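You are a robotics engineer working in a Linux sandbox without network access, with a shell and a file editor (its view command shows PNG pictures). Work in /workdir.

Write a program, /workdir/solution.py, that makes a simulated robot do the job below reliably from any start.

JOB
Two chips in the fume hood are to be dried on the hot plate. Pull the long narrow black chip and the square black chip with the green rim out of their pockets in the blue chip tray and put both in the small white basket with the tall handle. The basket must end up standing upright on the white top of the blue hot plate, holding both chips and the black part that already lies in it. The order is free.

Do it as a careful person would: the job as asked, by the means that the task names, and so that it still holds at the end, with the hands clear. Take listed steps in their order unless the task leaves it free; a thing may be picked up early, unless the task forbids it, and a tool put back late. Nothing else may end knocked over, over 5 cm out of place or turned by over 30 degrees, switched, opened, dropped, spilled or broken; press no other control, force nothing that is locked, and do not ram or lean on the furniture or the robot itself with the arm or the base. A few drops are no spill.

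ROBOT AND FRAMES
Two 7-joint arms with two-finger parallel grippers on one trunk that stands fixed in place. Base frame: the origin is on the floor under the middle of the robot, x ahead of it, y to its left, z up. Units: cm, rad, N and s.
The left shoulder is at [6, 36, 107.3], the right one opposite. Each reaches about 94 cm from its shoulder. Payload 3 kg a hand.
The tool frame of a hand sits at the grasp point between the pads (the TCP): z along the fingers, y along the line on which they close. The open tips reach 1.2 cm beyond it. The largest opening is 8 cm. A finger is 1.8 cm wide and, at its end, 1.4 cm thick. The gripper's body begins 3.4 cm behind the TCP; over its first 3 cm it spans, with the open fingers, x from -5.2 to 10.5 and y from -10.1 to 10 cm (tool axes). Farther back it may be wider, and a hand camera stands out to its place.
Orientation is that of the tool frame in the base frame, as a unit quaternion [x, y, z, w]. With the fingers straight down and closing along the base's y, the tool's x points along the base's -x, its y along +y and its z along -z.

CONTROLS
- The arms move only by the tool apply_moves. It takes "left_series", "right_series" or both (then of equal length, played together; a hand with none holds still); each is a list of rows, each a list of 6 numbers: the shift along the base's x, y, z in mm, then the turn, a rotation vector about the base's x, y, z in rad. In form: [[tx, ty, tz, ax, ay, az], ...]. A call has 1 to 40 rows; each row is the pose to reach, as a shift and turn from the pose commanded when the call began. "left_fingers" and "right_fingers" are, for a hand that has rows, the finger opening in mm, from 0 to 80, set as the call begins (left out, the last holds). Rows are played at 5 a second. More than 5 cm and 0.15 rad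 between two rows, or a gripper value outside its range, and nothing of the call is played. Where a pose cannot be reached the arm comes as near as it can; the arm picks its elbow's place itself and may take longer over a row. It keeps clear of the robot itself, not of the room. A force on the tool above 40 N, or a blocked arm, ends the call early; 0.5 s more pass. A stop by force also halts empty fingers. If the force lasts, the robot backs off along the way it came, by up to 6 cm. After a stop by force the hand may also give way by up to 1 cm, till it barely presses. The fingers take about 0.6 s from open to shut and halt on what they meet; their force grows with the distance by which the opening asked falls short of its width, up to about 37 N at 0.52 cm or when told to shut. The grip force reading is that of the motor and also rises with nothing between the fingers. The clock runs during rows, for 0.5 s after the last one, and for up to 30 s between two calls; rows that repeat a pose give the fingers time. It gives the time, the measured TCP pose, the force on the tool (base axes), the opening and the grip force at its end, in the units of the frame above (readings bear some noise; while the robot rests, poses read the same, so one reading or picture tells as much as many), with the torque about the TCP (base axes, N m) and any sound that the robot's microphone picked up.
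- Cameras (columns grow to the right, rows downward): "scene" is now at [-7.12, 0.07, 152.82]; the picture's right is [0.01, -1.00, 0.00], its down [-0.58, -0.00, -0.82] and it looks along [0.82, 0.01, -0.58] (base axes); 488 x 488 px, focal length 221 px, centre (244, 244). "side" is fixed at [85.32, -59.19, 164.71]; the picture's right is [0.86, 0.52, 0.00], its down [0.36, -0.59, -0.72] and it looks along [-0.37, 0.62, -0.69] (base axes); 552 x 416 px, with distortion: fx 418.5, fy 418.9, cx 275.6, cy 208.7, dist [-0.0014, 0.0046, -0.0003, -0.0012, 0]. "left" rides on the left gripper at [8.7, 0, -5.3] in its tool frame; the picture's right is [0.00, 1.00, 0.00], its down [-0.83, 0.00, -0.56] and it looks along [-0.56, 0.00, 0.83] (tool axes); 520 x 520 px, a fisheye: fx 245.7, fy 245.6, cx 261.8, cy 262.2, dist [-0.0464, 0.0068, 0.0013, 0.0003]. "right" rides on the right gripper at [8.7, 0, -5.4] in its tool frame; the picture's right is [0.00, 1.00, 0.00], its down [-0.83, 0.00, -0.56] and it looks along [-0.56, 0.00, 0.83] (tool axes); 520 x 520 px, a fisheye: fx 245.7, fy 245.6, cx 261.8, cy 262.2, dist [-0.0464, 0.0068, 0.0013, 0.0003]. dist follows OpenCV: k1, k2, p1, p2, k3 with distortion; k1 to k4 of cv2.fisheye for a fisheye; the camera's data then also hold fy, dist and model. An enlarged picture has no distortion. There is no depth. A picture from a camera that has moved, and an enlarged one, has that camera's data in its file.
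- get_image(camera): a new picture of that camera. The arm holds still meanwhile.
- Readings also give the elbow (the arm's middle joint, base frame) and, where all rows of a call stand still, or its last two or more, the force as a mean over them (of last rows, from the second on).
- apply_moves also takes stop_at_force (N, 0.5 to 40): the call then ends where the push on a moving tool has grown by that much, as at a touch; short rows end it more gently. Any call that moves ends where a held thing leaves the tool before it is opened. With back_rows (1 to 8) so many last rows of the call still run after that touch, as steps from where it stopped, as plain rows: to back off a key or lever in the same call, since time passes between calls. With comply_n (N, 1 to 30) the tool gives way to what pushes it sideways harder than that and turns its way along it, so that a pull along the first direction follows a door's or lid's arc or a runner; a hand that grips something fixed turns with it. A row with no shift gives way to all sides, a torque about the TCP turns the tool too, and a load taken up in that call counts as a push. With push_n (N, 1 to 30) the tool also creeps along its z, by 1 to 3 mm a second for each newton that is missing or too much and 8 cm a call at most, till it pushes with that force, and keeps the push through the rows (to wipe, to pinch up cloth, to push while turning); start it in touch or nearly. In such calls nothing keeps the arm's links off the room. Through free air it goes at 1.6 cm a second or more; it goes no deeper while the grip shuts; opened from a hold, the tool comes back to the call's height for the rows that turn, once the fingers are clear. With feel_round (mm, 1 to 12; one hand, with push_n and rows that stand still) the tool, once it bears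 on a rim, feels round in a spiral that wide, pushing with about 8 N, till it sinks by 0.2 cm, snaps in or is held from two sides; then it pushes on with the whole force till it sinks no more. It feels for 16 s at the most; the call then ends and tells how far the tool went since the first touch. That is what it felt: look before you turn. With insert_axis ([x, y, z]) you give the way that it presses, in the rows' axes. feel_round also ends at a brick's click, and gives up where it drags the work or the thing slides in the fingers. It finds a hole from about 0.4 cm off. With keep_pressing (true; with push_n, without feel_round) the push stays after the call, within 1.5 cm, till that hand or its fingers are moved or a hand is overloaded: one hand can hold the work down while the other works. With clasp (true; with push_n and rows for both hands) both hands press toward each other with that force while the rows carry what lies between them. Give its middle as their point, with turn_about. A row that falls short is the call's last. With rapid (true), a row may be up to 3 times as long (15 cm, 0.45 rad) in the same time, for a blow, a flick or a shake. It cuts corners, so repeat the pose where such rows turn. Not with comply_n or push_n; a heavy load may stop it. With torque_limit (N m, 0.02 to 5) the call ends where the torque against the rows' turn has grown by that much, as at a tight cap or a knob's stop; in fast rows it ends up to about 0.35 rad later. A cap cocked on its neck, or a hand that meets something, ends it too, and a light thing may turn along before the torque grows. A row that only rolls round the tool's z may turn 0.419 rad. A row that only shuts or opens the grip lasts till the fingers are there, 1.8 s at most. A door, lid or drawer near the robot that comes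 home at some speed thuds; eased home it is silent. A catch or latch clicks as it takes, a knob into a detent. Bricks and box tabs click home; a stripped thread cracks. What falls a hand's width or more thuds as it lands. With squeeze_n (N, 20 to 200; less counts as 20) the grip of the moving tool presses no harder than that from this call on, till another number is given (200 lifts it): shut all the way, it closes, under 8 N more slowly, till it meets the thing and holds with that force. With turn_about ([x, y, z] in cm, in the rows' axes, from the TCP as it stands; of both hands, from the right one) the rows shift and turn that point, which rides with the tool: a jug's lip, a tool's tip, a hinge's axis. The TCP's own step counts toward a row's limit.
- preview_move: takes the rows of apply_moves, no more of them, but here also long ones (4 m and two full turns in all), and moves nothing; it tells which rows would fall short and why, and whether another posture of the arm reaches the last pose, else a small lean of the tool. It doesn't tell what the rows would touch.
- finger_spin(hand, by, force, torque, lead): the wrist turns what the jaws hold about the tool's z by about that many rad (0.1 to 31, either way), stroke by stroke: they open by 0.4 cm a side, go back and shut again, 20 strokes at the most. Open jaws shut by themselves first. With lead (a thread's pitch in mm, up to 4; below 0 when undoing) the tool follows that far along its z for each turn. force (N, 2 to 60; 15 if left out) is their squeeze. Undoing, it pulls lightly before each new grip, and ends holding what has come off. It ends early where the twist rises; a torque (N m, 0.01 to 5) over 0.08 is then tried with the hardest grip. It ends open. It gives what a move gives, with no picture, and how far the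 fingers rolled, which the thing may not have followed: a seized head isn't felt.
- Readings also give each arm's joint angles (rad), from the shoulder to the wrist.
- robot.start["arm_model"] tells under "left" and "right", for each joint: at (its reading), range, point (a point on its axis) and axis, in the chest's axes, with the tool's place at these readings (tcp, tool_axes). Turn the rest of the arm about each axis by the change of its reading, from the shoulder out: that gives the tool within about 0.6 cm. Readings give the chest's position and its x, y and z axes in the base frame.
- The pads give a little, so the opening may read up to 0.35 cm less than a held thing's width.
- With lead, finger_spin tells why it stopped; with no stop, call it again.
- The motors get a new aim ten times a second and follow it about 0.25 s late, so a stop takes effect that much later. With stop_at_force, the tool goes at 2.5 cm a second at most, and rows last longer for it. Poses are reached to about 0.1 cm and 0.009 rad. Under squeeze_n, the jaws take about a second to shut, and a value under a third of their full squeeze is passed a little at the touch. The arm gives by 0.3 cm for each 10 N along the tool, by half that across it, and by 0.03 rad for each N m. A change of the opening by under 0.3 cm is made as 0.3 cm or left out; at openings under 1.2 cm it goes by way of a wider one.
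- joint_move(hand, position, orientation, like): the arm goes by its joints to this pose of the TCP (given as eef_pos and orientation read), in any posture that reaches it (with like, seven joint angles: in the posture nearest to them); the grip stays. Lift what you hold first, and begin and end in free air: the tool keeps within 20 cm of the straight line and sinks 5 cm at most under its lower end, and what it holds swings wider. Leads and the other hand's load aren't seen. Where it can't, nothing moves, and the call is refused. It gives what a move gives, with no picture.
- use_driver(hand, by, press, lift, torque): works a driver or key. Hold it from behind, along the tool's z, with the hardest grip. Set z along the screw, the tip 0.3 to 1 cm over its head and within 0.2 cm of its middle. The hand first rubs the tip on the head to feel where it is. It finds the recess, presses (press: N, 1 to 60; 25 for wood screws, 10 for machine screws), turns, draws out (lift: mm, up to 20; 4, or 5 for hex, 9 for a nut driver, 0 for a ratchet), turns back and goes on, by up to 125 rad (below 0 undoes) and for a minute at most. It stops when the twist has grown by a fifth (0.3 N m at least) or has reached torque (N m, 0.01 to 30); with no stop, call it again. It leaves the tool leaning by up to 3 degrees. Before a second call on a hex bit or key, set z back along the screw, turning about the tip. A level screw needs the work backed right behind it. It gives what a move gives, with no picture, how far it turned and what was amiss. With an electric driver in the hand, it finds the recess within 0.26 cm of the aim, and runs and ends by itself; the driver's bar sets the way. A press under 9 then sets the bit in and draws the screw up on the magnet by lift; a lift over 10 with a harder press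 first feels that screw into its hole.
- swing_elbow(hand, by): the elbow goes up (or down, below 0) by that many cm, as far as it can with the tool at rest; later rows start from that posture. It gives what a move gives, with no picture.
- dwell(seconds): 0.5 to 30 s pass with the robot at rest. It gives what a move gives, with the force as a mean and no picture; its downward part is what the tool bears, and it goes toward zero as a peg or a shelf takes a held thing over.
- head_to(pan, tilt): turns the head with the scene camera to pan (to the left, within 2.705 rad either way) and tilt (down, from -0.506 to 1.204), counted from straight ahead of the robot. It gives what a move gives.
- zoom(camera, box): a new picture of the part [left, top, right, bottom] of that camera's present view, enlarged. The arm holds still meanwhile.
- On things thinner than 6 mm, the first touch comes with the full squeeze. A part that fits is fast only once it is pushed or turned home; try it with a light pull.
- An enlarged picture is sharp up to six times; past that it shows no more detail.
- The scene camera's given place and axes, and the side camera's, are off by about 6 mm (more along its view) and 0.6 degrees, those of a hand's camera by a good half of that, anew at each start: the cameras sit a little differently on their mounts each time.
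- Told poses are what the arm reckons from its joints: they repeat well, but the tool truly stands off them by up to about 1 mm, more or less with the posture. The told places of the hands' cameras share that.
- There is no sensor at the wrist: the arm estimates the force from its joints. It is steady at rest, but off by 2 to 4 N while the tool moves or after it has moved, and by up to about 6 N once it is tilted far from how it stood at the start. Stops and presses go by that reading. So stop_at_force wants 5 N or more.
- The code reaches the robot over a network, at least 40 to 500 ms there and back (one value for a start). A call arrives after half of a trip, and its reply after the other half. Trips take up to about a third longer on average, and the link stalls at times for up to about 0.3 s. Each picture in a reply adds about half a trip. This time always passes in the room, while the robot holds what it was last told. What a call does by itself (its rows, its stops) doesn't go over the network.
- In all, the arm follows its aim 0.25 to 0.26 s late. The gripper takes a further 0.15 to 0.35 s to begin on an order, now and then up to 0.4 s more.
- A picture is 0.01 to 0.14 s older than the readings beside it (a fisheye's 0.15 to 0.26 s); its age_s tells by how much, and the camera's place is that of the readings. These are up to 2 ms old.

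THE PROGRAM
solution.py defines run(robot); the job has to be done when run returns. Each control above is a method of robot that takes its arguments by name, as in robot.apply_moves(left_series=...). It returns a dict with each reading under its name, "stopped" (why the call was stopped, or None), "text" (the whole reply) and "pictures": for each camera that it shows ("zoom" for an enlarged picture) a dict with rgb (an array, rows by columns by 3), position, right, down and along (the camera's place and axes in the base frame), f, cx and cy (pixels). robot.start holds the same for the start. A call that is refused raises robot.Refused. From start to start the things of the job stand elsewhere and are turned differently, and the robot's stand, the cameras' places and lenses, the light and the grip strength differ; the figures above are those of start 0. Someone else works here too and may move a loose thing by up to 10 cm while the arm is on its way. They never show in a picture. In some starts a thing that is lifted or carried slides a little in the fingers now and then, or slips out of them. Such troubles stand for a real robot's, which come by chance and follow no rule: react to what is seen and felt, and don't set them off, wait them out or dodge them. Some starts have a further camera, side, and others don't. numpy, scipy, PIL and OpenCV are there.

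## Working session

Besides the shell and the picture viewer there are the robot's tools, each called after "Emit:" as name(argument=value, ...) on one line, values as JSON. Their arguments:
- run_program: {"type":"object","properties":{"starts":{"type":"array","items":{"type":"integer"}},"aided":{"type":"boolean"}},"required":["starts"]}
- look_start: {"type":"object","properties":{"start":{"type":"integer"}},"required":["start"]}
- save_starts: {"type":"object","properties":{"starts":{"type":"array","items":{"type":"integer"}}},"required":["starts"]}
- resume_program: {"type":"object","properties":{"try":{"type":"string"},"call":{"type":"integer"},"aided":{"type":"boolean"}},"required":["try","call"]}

Start 0 reads:
time: 0.0
left_eef_pos: [40.02, 9.07, 124.17]
left_orientation: [-0.001, 1.0, 0.0, -0.001]
left_wrist_force: [0.0, 0.0, 0.0]
left_wrist_torque: [0.0, 0.0, 0.0]
left_gripper_width: 8.0
left_grasp_force: 0.0
left_joint angles: [0.469, -0.394, 0.159, 2.037, 0.061, 1.496, 0.614]
left_elbow: [1.3, 36.9, 139.6]
right_eef_pos: [37.82, -30.29, 131.43]
right_orientation: [0.0, 1.0, 0.0, 0.002]
right_wrist_force: [0.0, 0.0, 0.0]
right_wrist_torque: [0.0, 0.0, 0.0]
right_gripper_width: 8.0
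right_grasp_force: 0.1
right_joint angles: [0.047, -0.665, 0.079, 2.058, 0.049, 1.744, 0.117]
right_elbow: [-7.01, -35.98, 137.19]
chest position: [0.0, -0.0, 107.29]
chest axes: [[1.0, 0.0, 0.0], [0.0, 1.0, 0.0], [0.0, 0.0, 1.0]]
head pan, tilt: [0.007, 0.614]
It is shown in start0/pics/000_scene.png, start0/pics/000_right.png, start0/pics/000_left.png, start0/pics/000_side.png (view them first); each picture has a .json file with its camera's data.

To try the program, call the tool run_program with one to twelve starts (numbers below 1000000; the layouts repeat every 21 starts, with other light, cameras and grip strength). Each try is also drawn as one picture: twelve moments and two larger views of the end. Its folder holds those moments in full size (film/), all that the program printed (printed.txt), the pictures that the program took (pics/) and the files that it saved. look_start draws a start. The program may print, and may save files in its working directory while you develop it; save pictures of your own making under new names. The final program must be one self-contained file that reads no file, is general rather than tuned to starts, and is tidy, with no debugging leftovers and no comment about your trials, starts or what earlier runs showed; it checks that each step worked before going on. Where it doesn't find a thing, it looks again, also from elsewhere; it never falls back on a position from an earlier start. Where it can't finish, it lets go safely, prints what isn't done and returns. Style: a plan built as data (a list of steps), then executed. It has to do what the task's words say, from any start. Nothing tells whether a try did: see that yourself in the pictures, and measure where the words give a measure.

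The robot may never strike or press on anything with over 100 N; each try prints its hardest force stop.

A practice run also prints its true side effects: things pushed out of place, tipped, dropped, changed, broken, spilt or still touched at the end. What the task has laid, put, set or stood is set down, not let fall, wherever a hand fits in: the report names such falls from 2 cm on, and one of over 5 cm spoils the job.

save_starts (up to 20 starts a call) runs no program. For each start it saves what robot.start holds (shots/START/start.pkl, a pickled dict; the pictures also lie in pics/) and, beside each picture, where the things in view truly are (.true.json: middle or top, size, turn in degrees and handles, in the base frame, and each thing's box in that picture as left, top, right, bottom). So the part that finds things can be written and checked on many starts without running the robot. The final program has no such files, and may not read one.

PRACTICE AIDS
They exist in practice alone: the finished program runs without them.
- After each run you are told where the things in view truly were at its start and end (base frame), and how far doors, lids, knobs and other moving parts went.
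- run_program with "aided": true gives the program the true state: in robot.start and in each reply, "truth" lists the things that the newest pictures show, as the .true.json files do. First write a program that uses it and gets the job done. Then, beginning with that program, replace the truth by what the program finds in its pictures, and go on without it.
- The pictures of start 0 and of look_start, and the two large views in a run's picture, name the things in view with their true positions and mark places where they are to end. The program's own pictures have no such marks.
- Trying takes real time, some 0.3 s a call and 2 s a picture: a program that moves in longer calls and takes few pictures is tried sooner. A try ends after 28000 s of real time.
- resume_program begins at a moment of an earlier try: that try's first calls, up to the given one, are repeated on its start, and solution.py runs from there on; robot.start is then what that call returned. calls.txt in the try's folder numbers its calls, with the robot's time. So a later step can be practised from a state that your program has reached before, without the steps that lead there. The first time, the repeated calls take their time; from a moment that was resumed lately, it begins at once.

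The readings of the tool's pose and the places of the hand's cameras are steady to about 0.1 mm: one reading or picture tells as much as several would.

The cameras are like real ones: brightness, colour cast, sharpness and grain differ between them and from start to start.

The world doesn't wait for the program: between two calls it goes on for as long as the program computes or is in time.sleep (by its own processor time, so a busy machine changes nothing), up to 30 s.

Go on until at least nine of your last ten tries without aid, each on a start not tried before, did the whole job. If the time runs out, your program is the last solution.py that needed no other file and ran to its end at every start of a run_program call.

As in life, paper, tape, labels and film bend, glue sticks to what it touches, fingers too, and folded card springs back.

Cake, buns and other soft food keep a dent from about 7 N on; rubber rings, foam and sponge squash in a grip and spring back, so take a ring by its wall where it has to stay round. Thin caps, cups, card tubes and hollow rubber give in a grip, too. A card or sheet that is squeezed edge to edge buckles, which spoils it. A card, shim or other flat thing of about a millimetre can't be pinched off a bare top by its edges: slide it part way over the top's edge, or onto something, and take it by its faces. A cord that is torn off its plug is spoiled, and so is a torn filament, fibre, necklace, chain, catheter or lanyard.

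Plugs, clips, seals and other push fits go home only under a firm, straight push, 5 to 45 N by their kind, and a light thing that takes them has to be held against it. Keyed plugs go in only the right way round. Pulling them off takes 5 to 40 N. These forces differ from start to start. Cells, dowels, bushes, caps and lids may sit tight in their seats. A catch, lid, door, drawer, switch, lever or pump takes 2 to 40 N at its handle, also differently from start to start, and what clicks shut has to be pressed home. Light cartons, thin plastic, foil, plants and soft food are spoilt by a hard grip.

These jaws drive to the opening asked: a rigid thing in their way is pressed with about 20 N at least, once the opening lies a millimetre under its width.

```bash
cd /workdir; ls -laR . | head -60; for f in start0/pics/*.json; do echo $f; cat $f; echo; done; nproc; python3 -V; python3 -c "import cv2, scipy, numpy; print(cv2.__version__, scipy.__version__, numpy.__version__)"
```

```text
.:
total 16
drwxr-xr-x  4 agent agent 4096 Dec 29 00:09 .
drwxr-xr-x 22 root  root  4096 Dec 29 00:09 ..
drwxr-xr-x  2 agent agent 4096 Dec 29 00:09 pics
drwxr-xr-x  3 agent agent 4096 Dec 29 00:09 start0

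./pics:
total 8
drwxr-xr-x 2 agent agent 4096 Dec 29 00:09 .
drwxr-xr-x 4 agent agent 4096 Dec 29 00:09 ..

./start0:
total 12
drwxr-xr-x 3 agent agent 4096 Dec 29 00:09 .
drwxr-xr-x 4 agent agent 4096 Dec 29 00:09 ..
drwxr-xr-x 2 agent agent 4096 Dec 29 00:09 pics

./start0/pics:
total 1360
drwxr-xr-x 2 agent agent   4096 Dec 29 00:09 .
drwxr-xr-x 3 agent agent   4096 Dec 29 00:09 ..
-rw-r--r-- 1 agent agent    268 Jan  1  1970 000_left.json
-rw-r--r-- 1 agent agent 353598 Jan  1  1970 000_left.png
-rw-r--r-- 1 agent agent    269 Jan  1  1970 000_right.json
-rw-r--r-- 1 agent agent 375375 Jan  1  1970 000_right.png
-rw-r--r-- 1 agent agent    190 Jan  1  1970 000_scene.json
-rw-r--r-- 1 agent agent 331701 Jan  1  1970 000_scene.png
-rw-r--r-- 1 agent agent    275 Jan  1  1970 000_side.json
-rw-r--r-- 1 agent agent 301353 Jan  1  1970 000_side.png
start0/pics/000_left.json
{"position": [31.33, 9.05, 129.52], "right": [-0.0008, 1.0, -0.0005], "down": [0.8274, 0.001, 0.5616], "along": [0.5616, 0.0001, -0.8274], "f": 245.7, "cx": 261.8, "cy": 262.2, "fy": 245.6, "dist": [-0.0464, 0.0068, 0.0013, 0.0003], "model": "fisheye", "age_s": 0.157}
start0/pics/000_right.json
{"position": [29.16, -30.28, 136.78], "right": [-0.0, 1.0, -0.0006], "down": [0.8252, 0.0004, 0.5649], "along": [0.5649, -0.0005, -0.8252], "f": 245.7, "cx": 261.8, "cy": 262.2, "fy": 245.6, "dist": [-0.0464, 0.0068, 0.0013, 0.0003], "model": "fisheye", "age_s": 0.229}
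start0/pics/000_scene.json
{"position": [-7.12, 0.07, 152.82], "right": [0.0068, -1.0, 0.0], "down": [-0.5766, -0.0039, -0.817], "along": [0.817, 0.0056, -0.5766], "f": 221.4, "cx": 244.0, "cy": 244.0, "age_s": 0.036}
start0/pics/000_side.json
{"position": [85.32, -59.19, 164.71], "right": [0.8554, 0.518, 0.0], "down": [0.3589, -0.5925, -0.7212], "along": [-0.3736, 0.6169, -0.6927], "f": 418.5, "cx": 275.6, "cy": 208.7, "fy": 418.9, "dist": [-0.0014, 0.0046, -0.0003, -0.0012, 0], "model": "radial", "age_s": 0.062}
2
Python 3.13.15
4.12.0 1.16.1 2.3.5
```

View /workdir/start0/pics/000_scene.png

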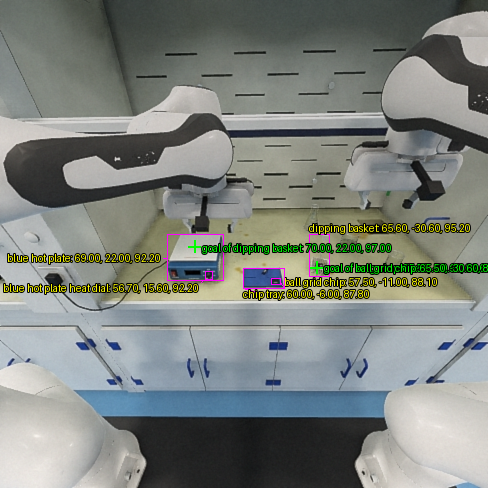

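View /workdir/start0/pics/000_right.png

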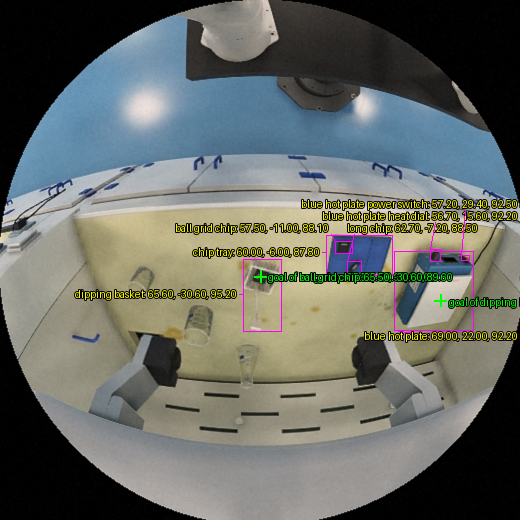

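View /workdir/start0/pics/000_left.png

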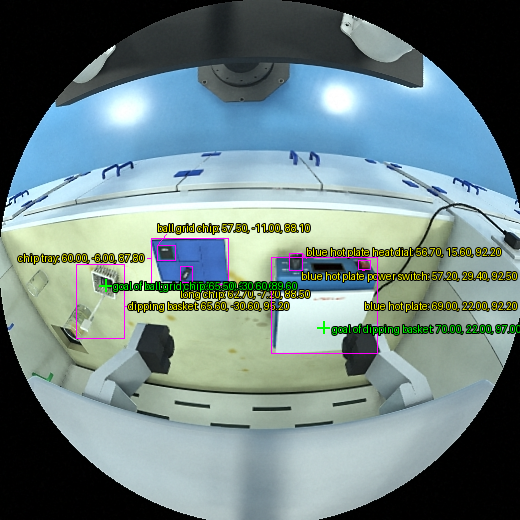

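View /workdir/start0/pics/000_side.png

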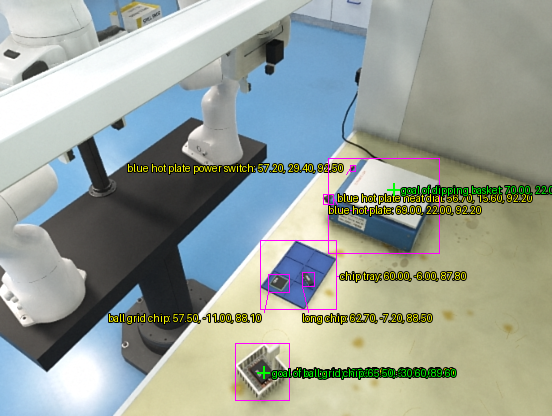

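Emit:
save_starts(starts=[0,1,2,3,4,5,6,7,8,9,10,11,12,13,14,15,16,17,18,19])

```text
shots/0: start.pkl, pics/000_scene.true.json, pics/000_right.true.json, pics/000_left.true.json, pics/000_side.true.json
shots/1: start.pkl, pics/000_scene.true.json, pics/000_right.true.json, pics/000_left.true.json, pics/000_side.true.json
shots/2: start.pkl, pics/000_scene.true.json, pics/000_right.true.json, pics/000_left.true.json, pics/000_side.true.json
shots/3: start.pkl, pics/000_scene.true.json, pics/000_right.true.json, pics/000_left.true.json, pics/000_side.true.json
shots/4: start.pkl, pics/000_scene.true.json, pics/000_right.true.json, pics/000_left.true.json, pics/000_side.true.json
shots/5: start.pkl, pics/000_scene.true.json, pics/000_right.true.json, pics/000_left.true.json, pics/000_side.true.json
shots/6: start.pkl, pics/000_scene.true.json, pics/000_right.true.json, pics/000_left.true.json, pics/000_side.true.json
shots/7: start.pkl, pics/000_scene.true.json, pics/000_right.true.json, pics/000_left.true.json, pics/000_side.true.json
shots/8: start.pkl, pics/000_scene.true.json, pics/000_right.true.json, pics/000_left.true.json, pics/000_side.true.json
shots/9: start.pkl, pics/000_scene.true.json, pics/000_right.true.json, pics/000_left.true.json, pics/000_side.true.json
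shots/10: start.pkl, pics/000_scene.true.json, pics/000_right.true.json, pics/000_left.true.json, pics/000_side.true.json
shots/11: start.pkl, pics/000_scene.true.json, pics/000_right.true.json, pics/000_left.true.json, pics/000_side.true.json
shots/12: start.pkl, pics/000_scene.true.json, pics/000_right.true.json, pics/000_left.true.json, pics/000_side.true.json
shots/13: start.pkl, pics/000_scene.true.json, pics/000_right.true.json, pics/000_left.true.json, pics/000_side.true.json
shots/14: start.pkl, pics/000_scene.true.json, pics/000_right.true.json, pics/000_left.true.json, pics/000_side.true.json
shots/15: start.pkl, pics/000_scene.true.json, pics/000_right.true.json, pics/000_left.true.json, pics/000_side.true.json
shots/16: start.pkl, pics/000_scene.true.json, pics/000_right.true.json, pics/000_left.true.json, pics/000_side.true.json
shots/17: start.pkl, pics/000_scene.true.json, pics/000_right.true.json, pics/000_left.true.json, pics/000_side.true.json
shots/18: start.pkl, pics/000_scene.true.json, pics/000_right.true.json, pics/000_left.true.json, pics/000_side.true.json
shots/19: start.pkl, pics/000_scene.true.json, pics/000_right.true.json, pics/000_left.true.json, pics/000_side.true.json
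```

Emit:
save_starts(starts=[20])

```text
shots/20: start.pkl, pics/000_scene.true.json, pics/000_right.true.json, pics/000_left.true.json, pics/000_side.true.json
```

```bash
cd /workdir; ls shots/0 shots/0/pics; cat shots/0/pics/000_right.true.json; echo; python3 -c "
import pickle
d=pickle.load(open('shots/0/start.pkl','rb'))
for k,v in d.items():
    if k=='pictures':
        for c,p in v.items(): print(c,{a:(b if a!='rgb' else b.shape) for a,b in p.items()})
    else: print(k,repr(v))
"
```

```text
shots/0:
pics
start.pkl

shots/0/pics:
000_left.json
000_left.png
000_left.true.json
000_right.json
000_right.png
000_right.true.json
000_scene.json
000_scene.png
000_scene.true.json
000_side.json
000_side.png
000_side.true.json
{"time_s": 0.0, "things": [{"name": "long chip", "centre": [62.7, -7.2, 88.5], "size": [3.7, 1.4, 0.8], "yaw": -35.0, "tilt": 6, "foot_top_z": [87.9, 89.1], "box": [347, 261, 361, 274]}, {"name": "dipping basket", "centre": [65.6, -30.6, 95.2], "size": [7.2, 7.0, 15.5], "yaw": -19.0, "tilt": 0, "foot_top_z": [87.5, 103.0], "box": [243, 259, 281, 331]}, {"name": "ball grid chip", "centre": [57.5, -11.0, 88.1], "size": [3.5, 3.5, 0.4], "yaw": -90.0, "tilt": 0, "foot_top_z": [87.9, 88.3], "box": [335, 241, 352, 253]}, {"name": "blue hot plate top", "top": [70.0, 22.0, 97.0], "size": [17.6, 17.6], "yaw": -90.0}, {"name": "blue hot plate heat dial", "centre": [56.7, 15.6, 92.2], "handles": [[56.4, 15.6, 92.2]], "moves": "turns", "axis": [1.0, 0.0, 0.0], "pivot": [58.0, 15.6, 92.2], "now": 0.0, "shut_open": [0.0, 240.0], "box": [430, 249, 440, 261]}, {"name": "blue hot plate power switch", "centre": [57.2, 29.4, 92.5], "handles": [[56.8, 29.4, 92.4]], "moves": "turns", "axis": [0.0, 1.0, 0.0], "pivot": [57.3, 29.4, 92.5], "now": -13.0, "shut_open":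 [-13.0, 13.0], "box": [461, 255, 469, 260]}, {"name": "chip tray", "centre": [60.0, -6.0, 87.8], "size": [16.0, 11.0, 0.7], "yaw": -90.0, "tilt": 0, "foot_top_z": [87.5, 88.2], "box": [326, 235, 392, 275]}, {"name": "blue hot plate", "centre": [69.0, 22.0, 92.2], "size": [20.0, 22.0, 9.5], "yaw": -90.0, "tilt": 0, "foot_top_z": [87.5, 97.0], "box": [394, 251, 473, 330]}]}
stopped None
text 'time: 0.0\nleft_eef_pos: [40.02, 9.07, 124.17]\nleft_orientation: [-0.001, 1.0, 0.0, -0.001]\nleft_wrist_force: [0.0, 0.0, 0.0]\nleft_wrist_torque: [0.0, 0.0, 0.0]\nleft_gripper_width: 8.0\nleft_grasp_force: 0.0\nleft_joint angles: [0.469, -0.394, 0.159, 2.037, 0.061, 1.496, 0.614]\nleft_elbow: [1.3, 36.9, 139.6]\nright_eef_pos: [37.82, -30.29, 131.43]\nright_orientation: [0.0, 1.0, 0.0, 0.002]\nright_wrist_force: [0.0, 0.0, 0.0]\nright_wrist_torque: [0.0, 0.0, 0.0]\nright_gripper_width: 8.0\nright_grasp_force: 0.1\nright_joint angles: [0.047, -0.665, 0.079, 2.058, 0.049, 1.744, 0.117]\nright_elbow: [-7.01, -35.98, 137.19]\nchest position: [0.0, -0.0, 107.29]\nchest axes: [[1.0, 0.0, 0.0], [0.0, 1.0, 0.0], [0.0, 0.0, 1.0]]\nhead pan, tilt: [0.007, 0.614]'
time 0.0
left_eef_pos [40.02, 9.07, 124.17]
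left_orientation [-0.001, 1.0, 0.0, -0.001]
left_wrist_force [0.0, 0.0, 0.0]
left_wrist_torque [0.0, 0.0, 0.0]
left_gripper_width 8.0
left_grasp_force 0.0
left_joint angles [0.469, -0.394, 0.159, 2.037, 0.061, 1.496, 0.614]
left_elbow [1.3, 36.9, 139.6]
right_eef_pos [37.82, -30.29, 131.43]
right_orientation [0.0, 1.0, 0.0, 0.002]
right_wrist_force [0.0, 0.0, 0.0]
right_wrist_torque [0.0, 0.0, 0.0]
right_gripper_width 8.0
right_grasp_force 0.1
right_joint angles [0.047, -0.665, 0.079, 2.058, 0.049, 1.744, 0.117]
right_elbow [-7.01, -35.98, 137.19]
chest position [0.0, -0.0, 107.29]
chest axes [[1.0, 0.0, 0.0], [0.0, 1.0, 0.0], [0.0, 0.0, 1.0]]
head pan, tilt [0.007, 0.614]
scene {'position': array([-7.1200e+00,  7.0000e-02,  1.5282e+02]), 'right': array([ 0.0068, -1.    ,  0.    ]), 'down': array([-0.5766, -0.0039, -0.817 ]), 'along': array([ 0.817 ,  0.0056, -0.5766]), 'f': 221.4, 'cx': 244.0, 'cy': 244.0, 'age_s': 0.036, 'rgb': (488, 488, 3)}
right {'position': array([ 29.16, -30.28, 136.78]), 'right': array([-0.e+00,  1.e+00, -6.e-04]), 'down': array([8.252e-01, 4.000e-04, 5.649e-01]), 'along': array([ 5.649e-01, -5.000e-04, -8.252e-01]), 'f': 245.7, 'cx': 261.8, 'cy': 262.2, 'fy': 245.6, 'dist': array([-0.0464,  0.0068,  0.0013,  0.0003]), 'model': 'fisheye', 'age_s': 0.229, 'rgb': (520, 520, 3)}
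left {'position': array([ 31.33,   9.05, 129.52]), 'right': array([-8.e-04,  1.e+00, -5.e-04]), 'down': array([0.8274, 0.001 , 0.5616]), 'along': array([ 5.616e-01,  1.000e-04, -8.274e-01]), 'f': 245.7, 'cx': 261.8, 'cy': 262.2, 'fy': 245.6, 'dist': array([-0.0464,  0.0068,  0.0013,  0.0003]), 'model': 'fisheye', 'age_s': 0.157, 'rgb': (520, 520, 3)}
side {'position': array([ 85.32, -59.19, 164.71]), 'right': array([0.8554, 0.518 , 0.    ]), 'down': array([ 0.3589, -0.5925, -0.7212]), 'along': array([-0.3736,  0.6169, -0.6927]), 'f': 418.5, 'cx': 275.6, 'cy': 208.7, 'fy': 418.9, 'dist': array([-0.0014,  0.0046, -0.0003, -0.0012,  0.    ]), 'model': 'radial', 'age_s': 0.062, 'rgb': (416, 552, 3)}
arm_model {'left': {'at': [0.47002, -0.39375, 0.15917, 2.0368, 0.06126, 1.49505, 0.61348], 'range': [[-2.86234, 2.86234], [-1.72788, 1.72788], [-2.86234, 2.86234], [0.10472, 3.03687], [-2.86234, 2.86234], [-0.57596, 3.12414], [-3.64774, 2.07694]], 'point': [[6.0, 36.0, 0.0], [6.0, 36.0, 0.0], [-4.81, 41.49, 29.18], [1.31, 36.92, 32.31], [32.86, 14.13, 37.58], [32.86, 14.13, 37.58], [40.05, 9.07, 26.87]], 'axis': [[0.0, 0.0, -1.0], [0.453, 0.8915, 0.0], [0.342, -0.1738, -0.9235], [0.5778, 0.8139, 0.0608], [-0.8157, 0.5733, 0.0766], [0.575, 0.8182, -0.0003], [0.001, -0.0003, 1.0]], 'slides': [False, False, False, False, False, False, False], 'tcp': [40.04, 9.07, 16.87], 'tool_axes': [[-1.0, -0.0009, 0.001], [-0.0009, 1.0, 0.0003], [-0.001, 0.0003, -1.0]]}, 'right': {'at': [0.04643, -0.66462, 0.07854, 2.05722, 0.04922, 1.74411, 0.11694], 'range': [[-2.86234, 2.86234], [-1.72788, 1.72788], [-2.86234, 2.86234], [0.10472, 3.03687], [-2.86234, 2.86234], [-0.57596, 3.12414], [-3.64774, 2.07694]], 'point': [[6.0, -36.0, 0.0], [6.0, -36.0, 0.0], [-13.47, -36.9, 24.87], [-7.03, -35.96, 29.95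], [29.03, -31.31, 44.8], [29.03, -31.31, 44.8], [37.8, -30.28, 34.13]], 'axis': [[0.0, 0.0, 1.0], [-0.0464, 0.9989, 0.0], [-0.6161, -0.0286, 0.7871], [-0.1079, 0.993, -0.0484], [0.9777, 0.1148, 0.1756], [-0.1166, 0.9932, 0.0], [0.0031, 0.0004, -1.0]], 'slides': [False, False, False, False, False, False, False], 'tcp': [37.83, -30.28, 24.13], 'tool_axes': [[-1.0, 0.0001, -0.0031], [0.0001, 1.0, 0.0004], [0.0031, 0.0004, -1.0]]}}
```

```bash
cd /workdir; python3 -c "
import pickle,json,glob
for s in range(21):
    d=pickle.load(open(f'shots/{s}/start.pkl','rb'))
    print('==',s,d['left_eef_pos'],d['right_eef_pos'],d.get('chest position'),list(d['pictures']))
    T={}
    for f in glob.glob(f'shots/{s}/pics/*.true.json'):
        j=json.load(open(f))
        for t in (j if isinstance(j,list) else j.get('things',[])):
            T[t['name']]=t
    for n,t in sorted(T.items()):
        print('   ',{k:v for k,v in t.items() if k!='box'})
" | head -80
```

```text
== 0 [40.02, 9.07, 124.17] [37.82, -30.29, 131.43] [0.0, -0.0, 107.29] ['scene', 'right', 'left', 'side']
    {'name': 'ball grid chip', 'centre': [57.5, -11.0, 88.1], 'size': [3.5, 3.5, 0.4], 'yaw': -90.0, 'tilt': 0, 'foot_top_z': [87.9, 88.3]}
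    {'name': 'blue hot plate', 'centre': [69.0, 22.0, 92.2], 'size': [20.0, 22.0, 9.5], 'yaw': -90.0, 'tilt': 0, 'foot_top_z': [87.5, 97.0]}
    {'name': 'blue hot plate heat dial', 'centre': [56.7, 15.6, 92.2], 'handles': [[56.4, 15.6, 92.2]], 'moves': 'turns', 'axis': [1.0, 0.0, 0.0], 'pivot': [58.0, 15.6, 92.2], 'now': 0.0, 'shut_open': [0.0, 240.0]}
    {'name': 'blue hot plate power switch', 'centre': [57.2, 29.4, 92.5], 'handles': [[56.8, 29.4, 92.4]], 'moves': 'turns', 'axis': [0.0, 1.0, 0.0], 'pivot': [57.3, 29.4, 92.5], 'now': -13.0, 'shut_open': [-13.0, 13.0]}
    {'name': 'blue hot plate top', 'top': [70.0, 22.0, 97.0], 'size': [17.6, 17.6], 'yaw': -90.0}
    {'name': 'chip tray', 'centre': [60.0, -6.0, 87.8], 'size': [16.0, 11.0, 0.7], 'yaw': -90.0, 'tilt': 0, 'foot_top_z': [87.5, 88.2]}
    {'name': 'dipping basket', 'centre': [65.6, -30.6, 95.2], 'size': [7.2, 7.0, 15.5], 'yaw': -19.0, 'tilt': 0, 'foot_top_z': [87.5, 103.0]}
    {'name': 'long chip', 'centre': [62.7, -7.2, 88.5], 'size': [3.7, 1.4, 0.8], 'yaw': -35.0, 'tilt': 6, 'foot_top_z': [87.9, 89.1]}
== 1 [32.82, 7.18, 133.88] [35.54, -20.58, 126.44] [-0.0, -0.01, 107.3] ['scene', 'right', 'left', 'side']
    {'name': 'ball grid chip', 'centre': [52.5, -11.0, 88.1], 'size': [3.5, 3.5, 0.4], 'yaw': -90.0, 'tilt': 0, 'foot_top_z': [87.9, 88.3]}
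    {'name': 'blue hot plate top', 'top': [65.0, 22.0, 97.0], 'size': [17.6, 17.6], 'yaw': -90.0}
    {'name': 'dipping basket', 'centre': [59.2, -21.6, 95.2], 'size': [7.2, 7.0, 15.5], 'yaw': -151.0, 'tilt': 0, 'foot_top_z': [87.5, 103.0]}
    {'name': 'long chip', 'centre': [51.5, -3.6, 88.6], 'size': [3.7, 1.4, 0.8], 'yaw': -11.0, 'tilt': 1, 'foot_top_z': [88.2, 89.1]}
    {'name': 'power module', 'centre': [59.3, -21.5, 88.6], 'size': [4.8, 3.2, 1.4], 'yaw': -151.0, 'tilt': 0, 'foot_top_z': [87.9, 89.3]}
== 2 [33.13, 5.57, 143.15] [29.42, -16.3, 132.56] [0.01, 0.01, 107.31] ['scene', 'right', 'left', 'side']
    {'name': 'ball grid chip', 'centre': [47.5, -21.0, 88.1], 'size': [3.5, 3.5, 0.4], 'yaw': -90.0, 'tilt': 0, 'foot_top_z': [87.9, 88.3]}
    {'name': 'blue hot plate top', 'top': [60.0, 12.0, 97.0], 'size': [17.6, 17.6], 'yaw': -90.0}
    {'name': 'dipping basket', 'centre': [69.8, -14.4, 95.2], 'size': [7.2, 7.0, 15.5], 'yaw': -98.0, 'tilt': 0, 'foot_top_z': [87.5, 103.0]}
    {'name': 'long chip', 'centre': [53.0, -20.4, 88.5], 'size': [3.7, 1.4, 0.8], 'yaw': -77.0, 'tilt': 5, 'foot_top_z': [87.9, 89.1]}
== 3 [40.47, 6.97, 132.81] [37.98, -30.29, 125.16] [-0.01, -0.0, 107.31] ['scene', 'right', 'left', 'side']
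    {'name': 'ball grid chip', 'centre': [57.5, -26.0, 88.1], 'size': [3.5, 3.5, 0.4], 'yaw': -90.0, 'tilt': 0, 'foot_top_z': [87.9, 88.3]}
    {'name': 'blue hot plate heat dial', 'centre': [56.7, 0.6, 92.2], 'handles': [[56.4, 0.6, 92.2]], 'moves': 'turns', 'axis': [1.0, 0.0, 0.0], 'pivot': [58.0, 0.6, 92.2], 'now': 0.0, 'shut_open': [0.0, 240.0]}
    {'name': 'blue hot plate power switch', 'centre': [57.2, 14.4, 92.5], 'handles': [[56.8, 14.4, 92.4]], 'moves': 'turns', 'axis': [0.0, 1.0, 0.0], 'pivot': [57.3, 14.4, 92.5], 'now': -13.0, 'shut_open': [-13.0, 13.0]}
    {'name': 'blue hot plate top', 'top': [70.0, 7.0, 97.0], 'size': [17.6, 17.6], 'yaw': -90.0}
    {'name': 'chip tray', 'centre': [60.0, -21.0, 87.8], 'size': [16.0, 11.0, 0.7], 'yaw': -90.0, 'tilt': 0, 'foot_top_z': [87.5, 88.2]}
    {'name': 'dipping basket', 'centre': [77.5, -32.6, 95.2], 'size': [7.2, 7.0, 15.5], 'yaw': -124.0, 'tilt': 0, 'foot_top_z': [87.5, 103.0]}
    {'name': 'long chip', 'centre': [58.2, -21.2, 88.3], 'size': [3.7, 1.4, 0.8], 'yaw': -67.0, 'tilt': 0, 'foot_top_z': [87.9, 88.7]}
== 4 [37.09, 17.64, 131.73] [39.1, -12.38, 132.36] [-0.01, -0.01, 107.3] ['scene', 'right', 'left', 'side']
    {'name': 'ball grid chip', 'centre': [57.5, -11.0, 88.1], 'size': [3.5, 3.5, 0.4], 'yaw': -90.0, 'tilt': 0, 'foot_top_z': [87.9, 88.3]}
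    {'name': 'blue hot plate heat dial', 'centre': [56.7, 15.6, 92.2], 'handles': [[56.4, 15.6, 92.2]], 'moves': 'turns', 'axis': [1.0, 0.0, 0.0], 'pivot': [58.0, 15.6, 92.2], 'now': 0.0, 'shut_open': [0.0, 240.0]}
    {'name': 'blue hot plate top', 'top': [70.0, 22.0, 97.0], 'size': [17.6, 17.6], 'yaw': -90.0}
    {'name': 'dipping basket', 'centre': [79.5, -3.5, 95.2], 'size': [7.2, 7.0, 15.5], 'yaw': -108.0, 'tilt': 0, 'foot_top_z': [87.5, 103.0]}
    {'name': 'long chip', 'centre': [59.7, -2.1, 88.6], 'size': [3.7, 1.4, 0.8], 'yaw': -91.0, 'tilt': 0, 'foot_top_z': [88.2, 89.1]}
== 5 [33.27, 4.63, 143.07] [30.88, -27.05, 124.67] [-0.02, -0.01, 107.29] ['scene', 'right', 'left', 'side']
    {'name': 'ball grid chip', 'centre': [47.5, -16.0, 88.1], 'size': [3.5, 3.5, 0.4], 'yaw': -90.0, 'tilt': 0, 'foot_top_z': [87.9, 88.3]}
    {'name': 'blue hot plate top', 'top': [60.0, 17.0, 97.0], 'size': [17.6, 17.6], 'yaw': -90.0}
    {'name': 'chip tray', 'centre': [50.0, -11.0, 87.8], 'size': [16.0, 11.0, 0.7], 'yaw': -90.0, 'tilt': 0, 'foot_top_z': [87.5, 88.2]}
    {'name': 'dipping basket', 'centre': [73.2, -37.0, 95.2], 'size': [7.2, 7.0, 15.5], 'yaw': -145.0, 'tilt': 0, 'foot_top_z': [87.5, 103.0]}
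    {'name': 'long chip', 'centre': [53.0, -7.4, 88.5], 'size': [3.7, 1.4, 0.8], 'yaw': -90.0, 'tilt': 6, 'foot_top_z': [87.9, 89.2]}
    {'name': 'second fume hood sash', 'centre': [42.6, -18.5, 177.8], 'handles': [[37.6, -18.5, 145.3]], 'moves': 'slides', 'axis': [0.0, 0.0, 1.0], 'now': 55.0, 'shut_open': [0.0, 55.0]}
== 6 [32.07, 10.11, 126.33] [29.81, -15.43, 124.56] [-0.01, -0.0, 107.29] ['scene', 'right', 'left', 'side']
    {'name': 'ball grid chip', 'centre': [47.5, -11.0, 88.1], 'size': [3.5, 3.5, 0.4], 'yaw': -90.0, 'tilt': 0, 'foot_top_z': [87.9, 88.3]}
    {'name': 'blue hot plate heat dial', 'centre': [46.7, 15.6, 92.2], 'handles': [[46.4, 15.6, 92.2]], 'moves': 'turns', 'axis': [1.0, 0.0, 0.0], 'pivot': [48.0, 15.6, 92.2], 'now': 0.0, 'shut_open': [0.0, 240.0]}
    {'name': 'blue hot plate power switch', 'centre': [47.2, 29.4, 92.5], 'handles': [[46.8, 29.4, 92.4]], 'moves': 'turns', 'axis': [0.0, 1.0, 0.0], 'pivot': [47.3, 29.4, 92.5], 'now': -13.0, 'shut_open': [-13.0, 13.0]}
    {'name': 'blue hot plate top', 'top': [60.0, 22.0, 97.0], 'size': [17.6, 17.6], 'yaw': -90.0}
    {'name': 'chip tray', 'centre': [50.0, -6.0, 87.8], 'size': [16.0, 11.0, 0.7], 'yaw': -90.0, 'tilt': 0, 'foot_top_z': [87.5, 88.2]}
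    {'name': 'dipping basket', 'centre': [54.2, -22.3, 95.2], 'size': [7.2, 7.0, 15.5], 'yaw': 8.0, 'tilt': 0, 'foot_top_z': [87.5, 103.0]}
    {'name': 'long chip', 'centre': [51.4, -1.3, 88.5], 'size': [3.7, 1.4, 0.8], 'yaw': -166.0, 'tilt': 5, 'foot_top_z': [87.9, 89.1]}
    {'name': 'power module', 'centre': [54.1, -22.3, 88.6], 'size': [4.8, 3.2, 1.4], 'yaw': 8.0, 'tilt': 0, 'foot_top_z': [87.9, 89.3]}
== 7 [31.04, 12.89, 126.61] [30.55, -13.95, 125.46] [0.0, -0.0, 107.31] ['scene', 'right', 'left', 'side']
    {'name': 'ball grid chip', 'centre': [47.5, -11.0, 88.1], 'size': [3.5, 3.5, 0.4], 'yaw': -90.0, 'tilt': 0, 'foot_top_z': [87.9, 88.3]}
    {'name': 'blue hot plate heat dial', 'centre': [46.7, 15.6, 92.2], 'handles': [[46.4, 15.6, 92.2]], 'moves': 'turns', 'axis': [1.0, 0.0, 0.0], 'pivot': [48.0, 15.6, 92.2], 'now': 0.0, 'shut_open': [0.0, 240.0]}
    {'name': 'blue hot plate power switch', 'centre': [47.2, 29.4, 92.5], 'handles': [[46.8, 29.4, 92.4]], 'moves': 'turns', 'axis': [0.0, 1.0, 0.0], 'pivot': [47.3, 29.4, 92.5], 'now': -13.0, 'shut_open': [-13.0, 13.0]}
    {'name': 'blue hot plate top', 'top': [60.0, 22.0, 97.0], 'size': [17.6, 17.6], 'yaw': -90.0}
    {'name': 'chip tray', 'centre': [50.0, -6.0, 87.8], 'size': [16.0, 11.0, 0.7], 'yaw': -90.0, 'tilt': 0, 'foot_top_z': [87.5, 88.2]}
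    {'name': 'dipping basket', 'centre': [82.4, -5.9, 95.2], 'size': [7.2, 7.0, 15.5], 'yaw': 31.0, 'tilt': 0, 'foot_top_z': [87.5, 103.0]}
    {'name': 'long chip', 'centre': [49.9, -2.4, 88.6], 'size': [3.7, 1.4, 0.8], 'yaw': 39.0, 'tilt': 0, 'foot_top_z': [88.2, 89.1]}
== 8 [32.22, 9.55, 129.43] [29.42, -16.26, 131.0] [0.0, 0.01, 107.3] ['scene', 'right', 'left', 'side']
    {'name': 'ball grid chip', 'centre': [47.5, -16.0, 88.1], 'size': [3.5, 3.5, 0.4], 'yaw': -90.0, 'tilt': 0, 'foot_top_z': [87.9, 88.3]}
    {'name': 'blue hot plate heat dial', 'centre': [46.7, 10.6, 92.2], 'handles': [[46.4, 10.6, 92.2]], 'moves': 'turns', 'axis': [1.0, 0.0, 0.0], 'pivot': [48.0, 10.6, 92.2], 'now': 0.0, 'shut_open': [0.0, 240.0]}
    {'name': 'blue hot plate power switch', 'centre': [47.2, 24.4, 92.5], 'handles': [[46.8, 24.4, 92.4]], 'moves': 'turns', 'axis': [0.0, 1.0, 0.0], 'pivot': [47.3, 24.4, 92.5], 'now': -13.0, 'shut_open': [-13.0, 13.0]}
    {'name': 'blue hot plate top', 'top': [60.0, 17.0, 97.0], 'size': [17.6, 17.6], 'yaw': -90.0}
    {'name': 'dipping basket', 'centre': [74.3, -10.3, 95.2], 'size': [7.2, 7.0, 15.5], 'yaw': -58.0, 'tilt': 0, 'foot_top_z': [87.5, 103.0]}
    {'name': 'long chip', 'centre': [46.5, -11.5, 88.5], 'size': [3.7, 1.4, 0.8], 'yaw': 31.0, 'tilt': 5, 'foot_top_z': [87.9, 89.1]}
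== 9 [31.77, 10.84, 127.09] [34.01, -22.98, 129.89] [-0.0, -0.0, 107.31] ['scene', 'right', 'left', 'side']
    {'name': 'ball grid chip', 'centre': [52.5, -6.0, 88.1], 'size': [3.5, 3.5, 0.4], 'yaw': -90.0, 'tilt': 0, 'foot_top_z': [87.9, 88.3]}
    {'name': 'blue hot plate heat dial', 'centre': [51.7, 20.6, 92.2], 'handles': [[51.4, 20.6, 92.2]], 'moves': 'turns', 'axis': [1.0, 0.0, 0.0], 'pivot': [53.0, 20.6, 92.2], 'now': 0.0, 'shut_open': [0.0, 240.0]}
    {'name': 'blue hot plate top', 'top': [65.0, 27.0, 97.0], 'size': [17.6, 17.6], 'yaw': -90.0}
    {'name': 'dipping basket', 'centre': [70.3, -26.8, 95.2], 'size': [7.2, 7.0, 15.5], 'yaw': -178.0, 'tilt': 0, 'foot_top_z': [87.5, 103.0]}
    {'name': 'long chip', 'centre': [57.3, -7.2, 88.3], 'size': [3.7, 1.4, 0.8], 'yaw': -160.0, 'tilt': 0, 'foot_top_z': [87.9, 88.7]}
== 10 [48.49, 1.66, 129.4] [44.29, -44.14, 128.75] [-0.01, -0.0, 107.3] ['scene', 'right', 'left', 'side']
    {'name': 'ball grid chip', 'centre': [67.5, -31.0, 88.1], 'size': [3.5, 3.5, 0.4], 'yaw': -90.0, 'tilt': 0, 'foot_top_z': [87.9, 88.3]}
    {'name': 'blue hot plate heat dial', 'centre': [66.7, -4.4, 92.2], 'handles': [[66.4, -4.4, 92.2]], 'moves': 'turns', 'axis': [1.0, 0.0, 0.0], 'pivot': [68.0, -4.4, 92.2], 'now': 0.0, 'shut_open': [0.0, 240.0]}
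    {'name': 'blue hot plate power switch', 'centre': [67.2, 9.4, 92.5], 'handles': [[66.8, 9.4, 92.4]], 'moves': 'turns', 'axis': [0.0, 1.0, 0.0], 'pivot': [67.3, 9.4, 92.5], 'now': -13.0, 'shut_open': [-13.0, 13.0]}
    {'name': 'blue hot plate top', 'top': [80.0, 2.0, 97.0], 'size': [17.6, 17.6], 'yaw': -90.0}
    {'name': 'dipping basket', 'centre': [74.6, -42.6, 95.2], 'size': [7.2, 7.0, 15.5], 'yaw': 125.0, 'tilt': 0, 'foot_top_z': [87.5, 103.0]}
    {'name': 'long chip', 'centre': [72.2, -20.4, 88.3], 'size': [3.7, 1.4, 0.8], 'yaw': -75.0, 'tilt': 0, 'foot_top_z': [87.9, 88.7]}
== 11 [33.16, 5.33, 133.8] [35.73, -32.82, 133.38] [0.01, 0.01, 107.31] ['scene', 'right', 'left', 'side']
    {'name': 'ball grid chip', 'centre': [52.5, -21.0, 88.1], 'size': [3.5, 3.5, 0.4], 'yaw': -90.0, 'tilt': 0, 'foot_top_z': [87.9, 88.3]}Exception ignored on flushing sys.stdout:
BrokenPipeError: [Errno 32] Broken pipe
```

```bash
cd /workdir; cat > tools.py <<'E'
import pickle,json,glob,numpy as np
def truth(s):
    T={}
    for f in glob.glob(f'/workdir/shots/{s}/pics/*.true.json'):
        for t in json.load(open(f))['things']: T[t['name']]=t
    return T
def start(s): return pickle.load(open(f'/workdir/shots/{s}/start.pkl','rb'))
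E
python3 -c "
from tools import *
names=set()
for s in range(21):
    d=start(s);T=truth(s);names|=set(T)
    g=lambda n:(T[n].get('centre',T[n].get('top')),T[n].get('yaw'),T[n].get('tilt')) if n in T else None
    print(s,'side' in d['pictures'],'BGA',g('ball grid chip'),'L',g('long chip'),'B',g('dipping basket'),'HP',g('blue hot plate top')[0] if g('blue hot plate top') else None, d['head pan, tilt'])
print(names)
"
python3 -c "
from PIL import Image
for cam in ['scene','side','right','left']:
  W=Image.new('RGB',(520*4,520*3))
  for i,s in enumerate(range(1,13)):
    try: W.paste(Image.open(f'shots/{s}/pics/000_{cam}.png'),((i%4)*520,(i//4)*520))
    except Exception as e: print(e)
  W.save(f'pics/sheet_{cam}.png')
"
```

```text
0 True BGA ([57.5, -11.0, 88.1], -90.0, 0) L ([62.7, -7.2, 88.5], -35.0, 6) B ([65.6, -30.6, 95.2], -19.0, 0) HP [70.0, 22.0, 97.0] [0.007, 0.614]
1 True BGA ([52.5, -11.0, 88.1], -90.0, 0) L ([51.5, -3.6, 88.6], -11.0, 1) B ([59.2, -21.6, 95.2], -151.0, 0) HP [65.0, 22.0, 97.0] [0.047, 0.766]
2 True BGA ([47.5, -21.0, 88.1], -90.0, 0) L ([53.0, -20.4, 88.5], -77.0, 5) B ([69.8, -14.4, 95.2], -98.0, 0) HP [60.0, 12.0, 97.0] [-0.035, 0.618]
3 True BGA ([57.5, -26.0, 88.1], -90.0, 0) L ([58.2, -21.2, 88.3], -67.0, 0) B ([77.5, -32.6, 95.2], -124.0, 0) HP [70.0, 7.0, 97.0] [-0.253, 0.438]
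4 True BGA ([57.5, -11.0, 88.1], -90.0, 0) L ([59.7, -2.1, 88.6], -91.0, 0) B ([79.5, -3.5, 95.2], -108.0, 0) HP [70.0, 22.0, 97.0] [0.026, 0.756]
5 True BGA ([47.5, -16.0, 88.1], -90.0, 0) L ([53.0, -7.4, 88.5], -90.0, 6) B ([73.2, -37.0, 95.2], -145.0, 0) HP [60.0, 17.0, 97.0] [-0.176, 0.731]
6 True BGA ([47.5, -11.0, 88.1], -90.0, 0) L ([51.4, -1.3, 88.5], -166.0, 5) B ([54.2, -22.3, 95.2], 8.0, 0) HP [60.0, 22.0, 97.0] [-0.033, 0.632]
7 True BGA ([47.5, -11.0, 88.1], -90.0, 0) L ([49.9, -2.4, 88.6], 39.0, 0) B ([82.4, -5.9, 95.2], 31.0, 0) HP [60.0, 22.0, 97.0] [0.305, 0.812]
8 True BGA ([47.5, -16.0, 88.1], -90.0, 0) L ([46.5, -11.5, 88.5], 31.0, 5) B ([74.3, -10.3, 95.2], -58.0, 0) HP [60.0, 17.0, 97.0] [0.003, 0.808]
9 True BGA ([52.5, -6.0, 88.1], -90.0, 0) L ([57.3, -7.2, 88.3], -160.0, 0) B ([70.3, -26.8, 95.2], -178.0, 0) HP [65.0, 27.0, 97.0] [-0.016, 0.684]
10 True BGA ([67.5, -31.0, 88.1], -90.0, 0) L ([72.2, -20.4, 88.3], -75.0, 0) B ([74.6, -42.6, 95.2], 125.0, 0) HP [80.0, 2.0, 97.0] [-0.113, 0.712]
11 True BGA ([52.5, -21.0, 88.1], -90.0, 0) L ([53.1, -15.9, 88.5], 172.0, 5) B ([68.6, -33.8, 95.2], -165.0, 0) HP [65.0, 12.0, 97.0] [-0.161, 0.536]
12 True BGA ([57.5, -11.0, 88.1], -90.0, 0) L ([60.8, -7.2, 88.6], -38.0, 0) B ([85.7, -9.8, 95.2], -20.0, 0) HP [70.0, 22.0, 97.0] [0.084, 0.611]
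13 True BGA ([57.5, -16.0, 88.1], -90.0, 0) L ([63.1, -6.4, 88.3], -15.0, 0) B ([81.9, -34.2, 95.2], 11.0, 0) HP [70.0, 17.0, 97.0] [0.126, 0.59]
14 True BGA ([47.5, -1.0, 88.1], -90.0, 0) L ([51.8, 8.0, 88.5], 72.0, 5) B ([73.5, -20.0, 95.2], 134.0, 0) HP [60.0, 32.0, 97.0] [0.051, 0.744]
15 True BGA ([47.5, -21.0, 88.1], -90.0, 0) L ([50.9, -14.2, 88.6], -136.0, 0) B ([82.4, -25.2, 95.2], -168.0, 0) HP [60.0, 12.0, 97.0] [0.087, 0.602]
16 True BGA ([62.5, -6.0, 88.1], -90.0, 0) L ([64.0, -2.0, 88.5], -42.0, 6) B ([86.3, -25.6, 95.2], 93.0, 0) HP [75.0, 27.0, 97.0] [0.084, 0.738]
17 True BGA ([47.5, -16.0, 88.1], -90.0, 0) L ([54.2, -9.9, 88.5], 82.0, 5) B ([69.4, -18.6, 95.2], 23.0, 0) HP [60.0, 17.0, 97.0] [-0.093, 0.806]
18 True BGA ([47.5, -11.0, 88.1], -90.0, 0) L ([50.3, -6.8, 88.6], -116.0, 11) B ([72.8, -19.0, 95.2], -32.0, 0) HP [60.0, 22.0, 97.0] [0.117, 0.817]
19 True BGA ([47.5, -16.0, 88.1], -90.0, 0) L ([51.9, -9.5, 88.5], -46.0, 6) B ([55.5, -35.3, 95.2], -135.0, 0) HP [60.0, 17.0, 97.0] [-0.056, 0.724]
20 True BGA ([62.5, -21.0, 88.1], -90.0, 0) L ([67.8, -21.7, 88.3], 0.0, 0) B ([64.6, -31.6, 95.2], -10.0, 0) HP [75.0, 12.0, 97.0] [-0.122, 0.602]
{'long chip', 'blue hot plate power switch', 'second fume hood sash', 'blue hot plate', 'chip tray', 'blue hot plate top', 'power module', 'ball grid chip', 'dipping basket', 'blue hot plate heat dial'}
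```

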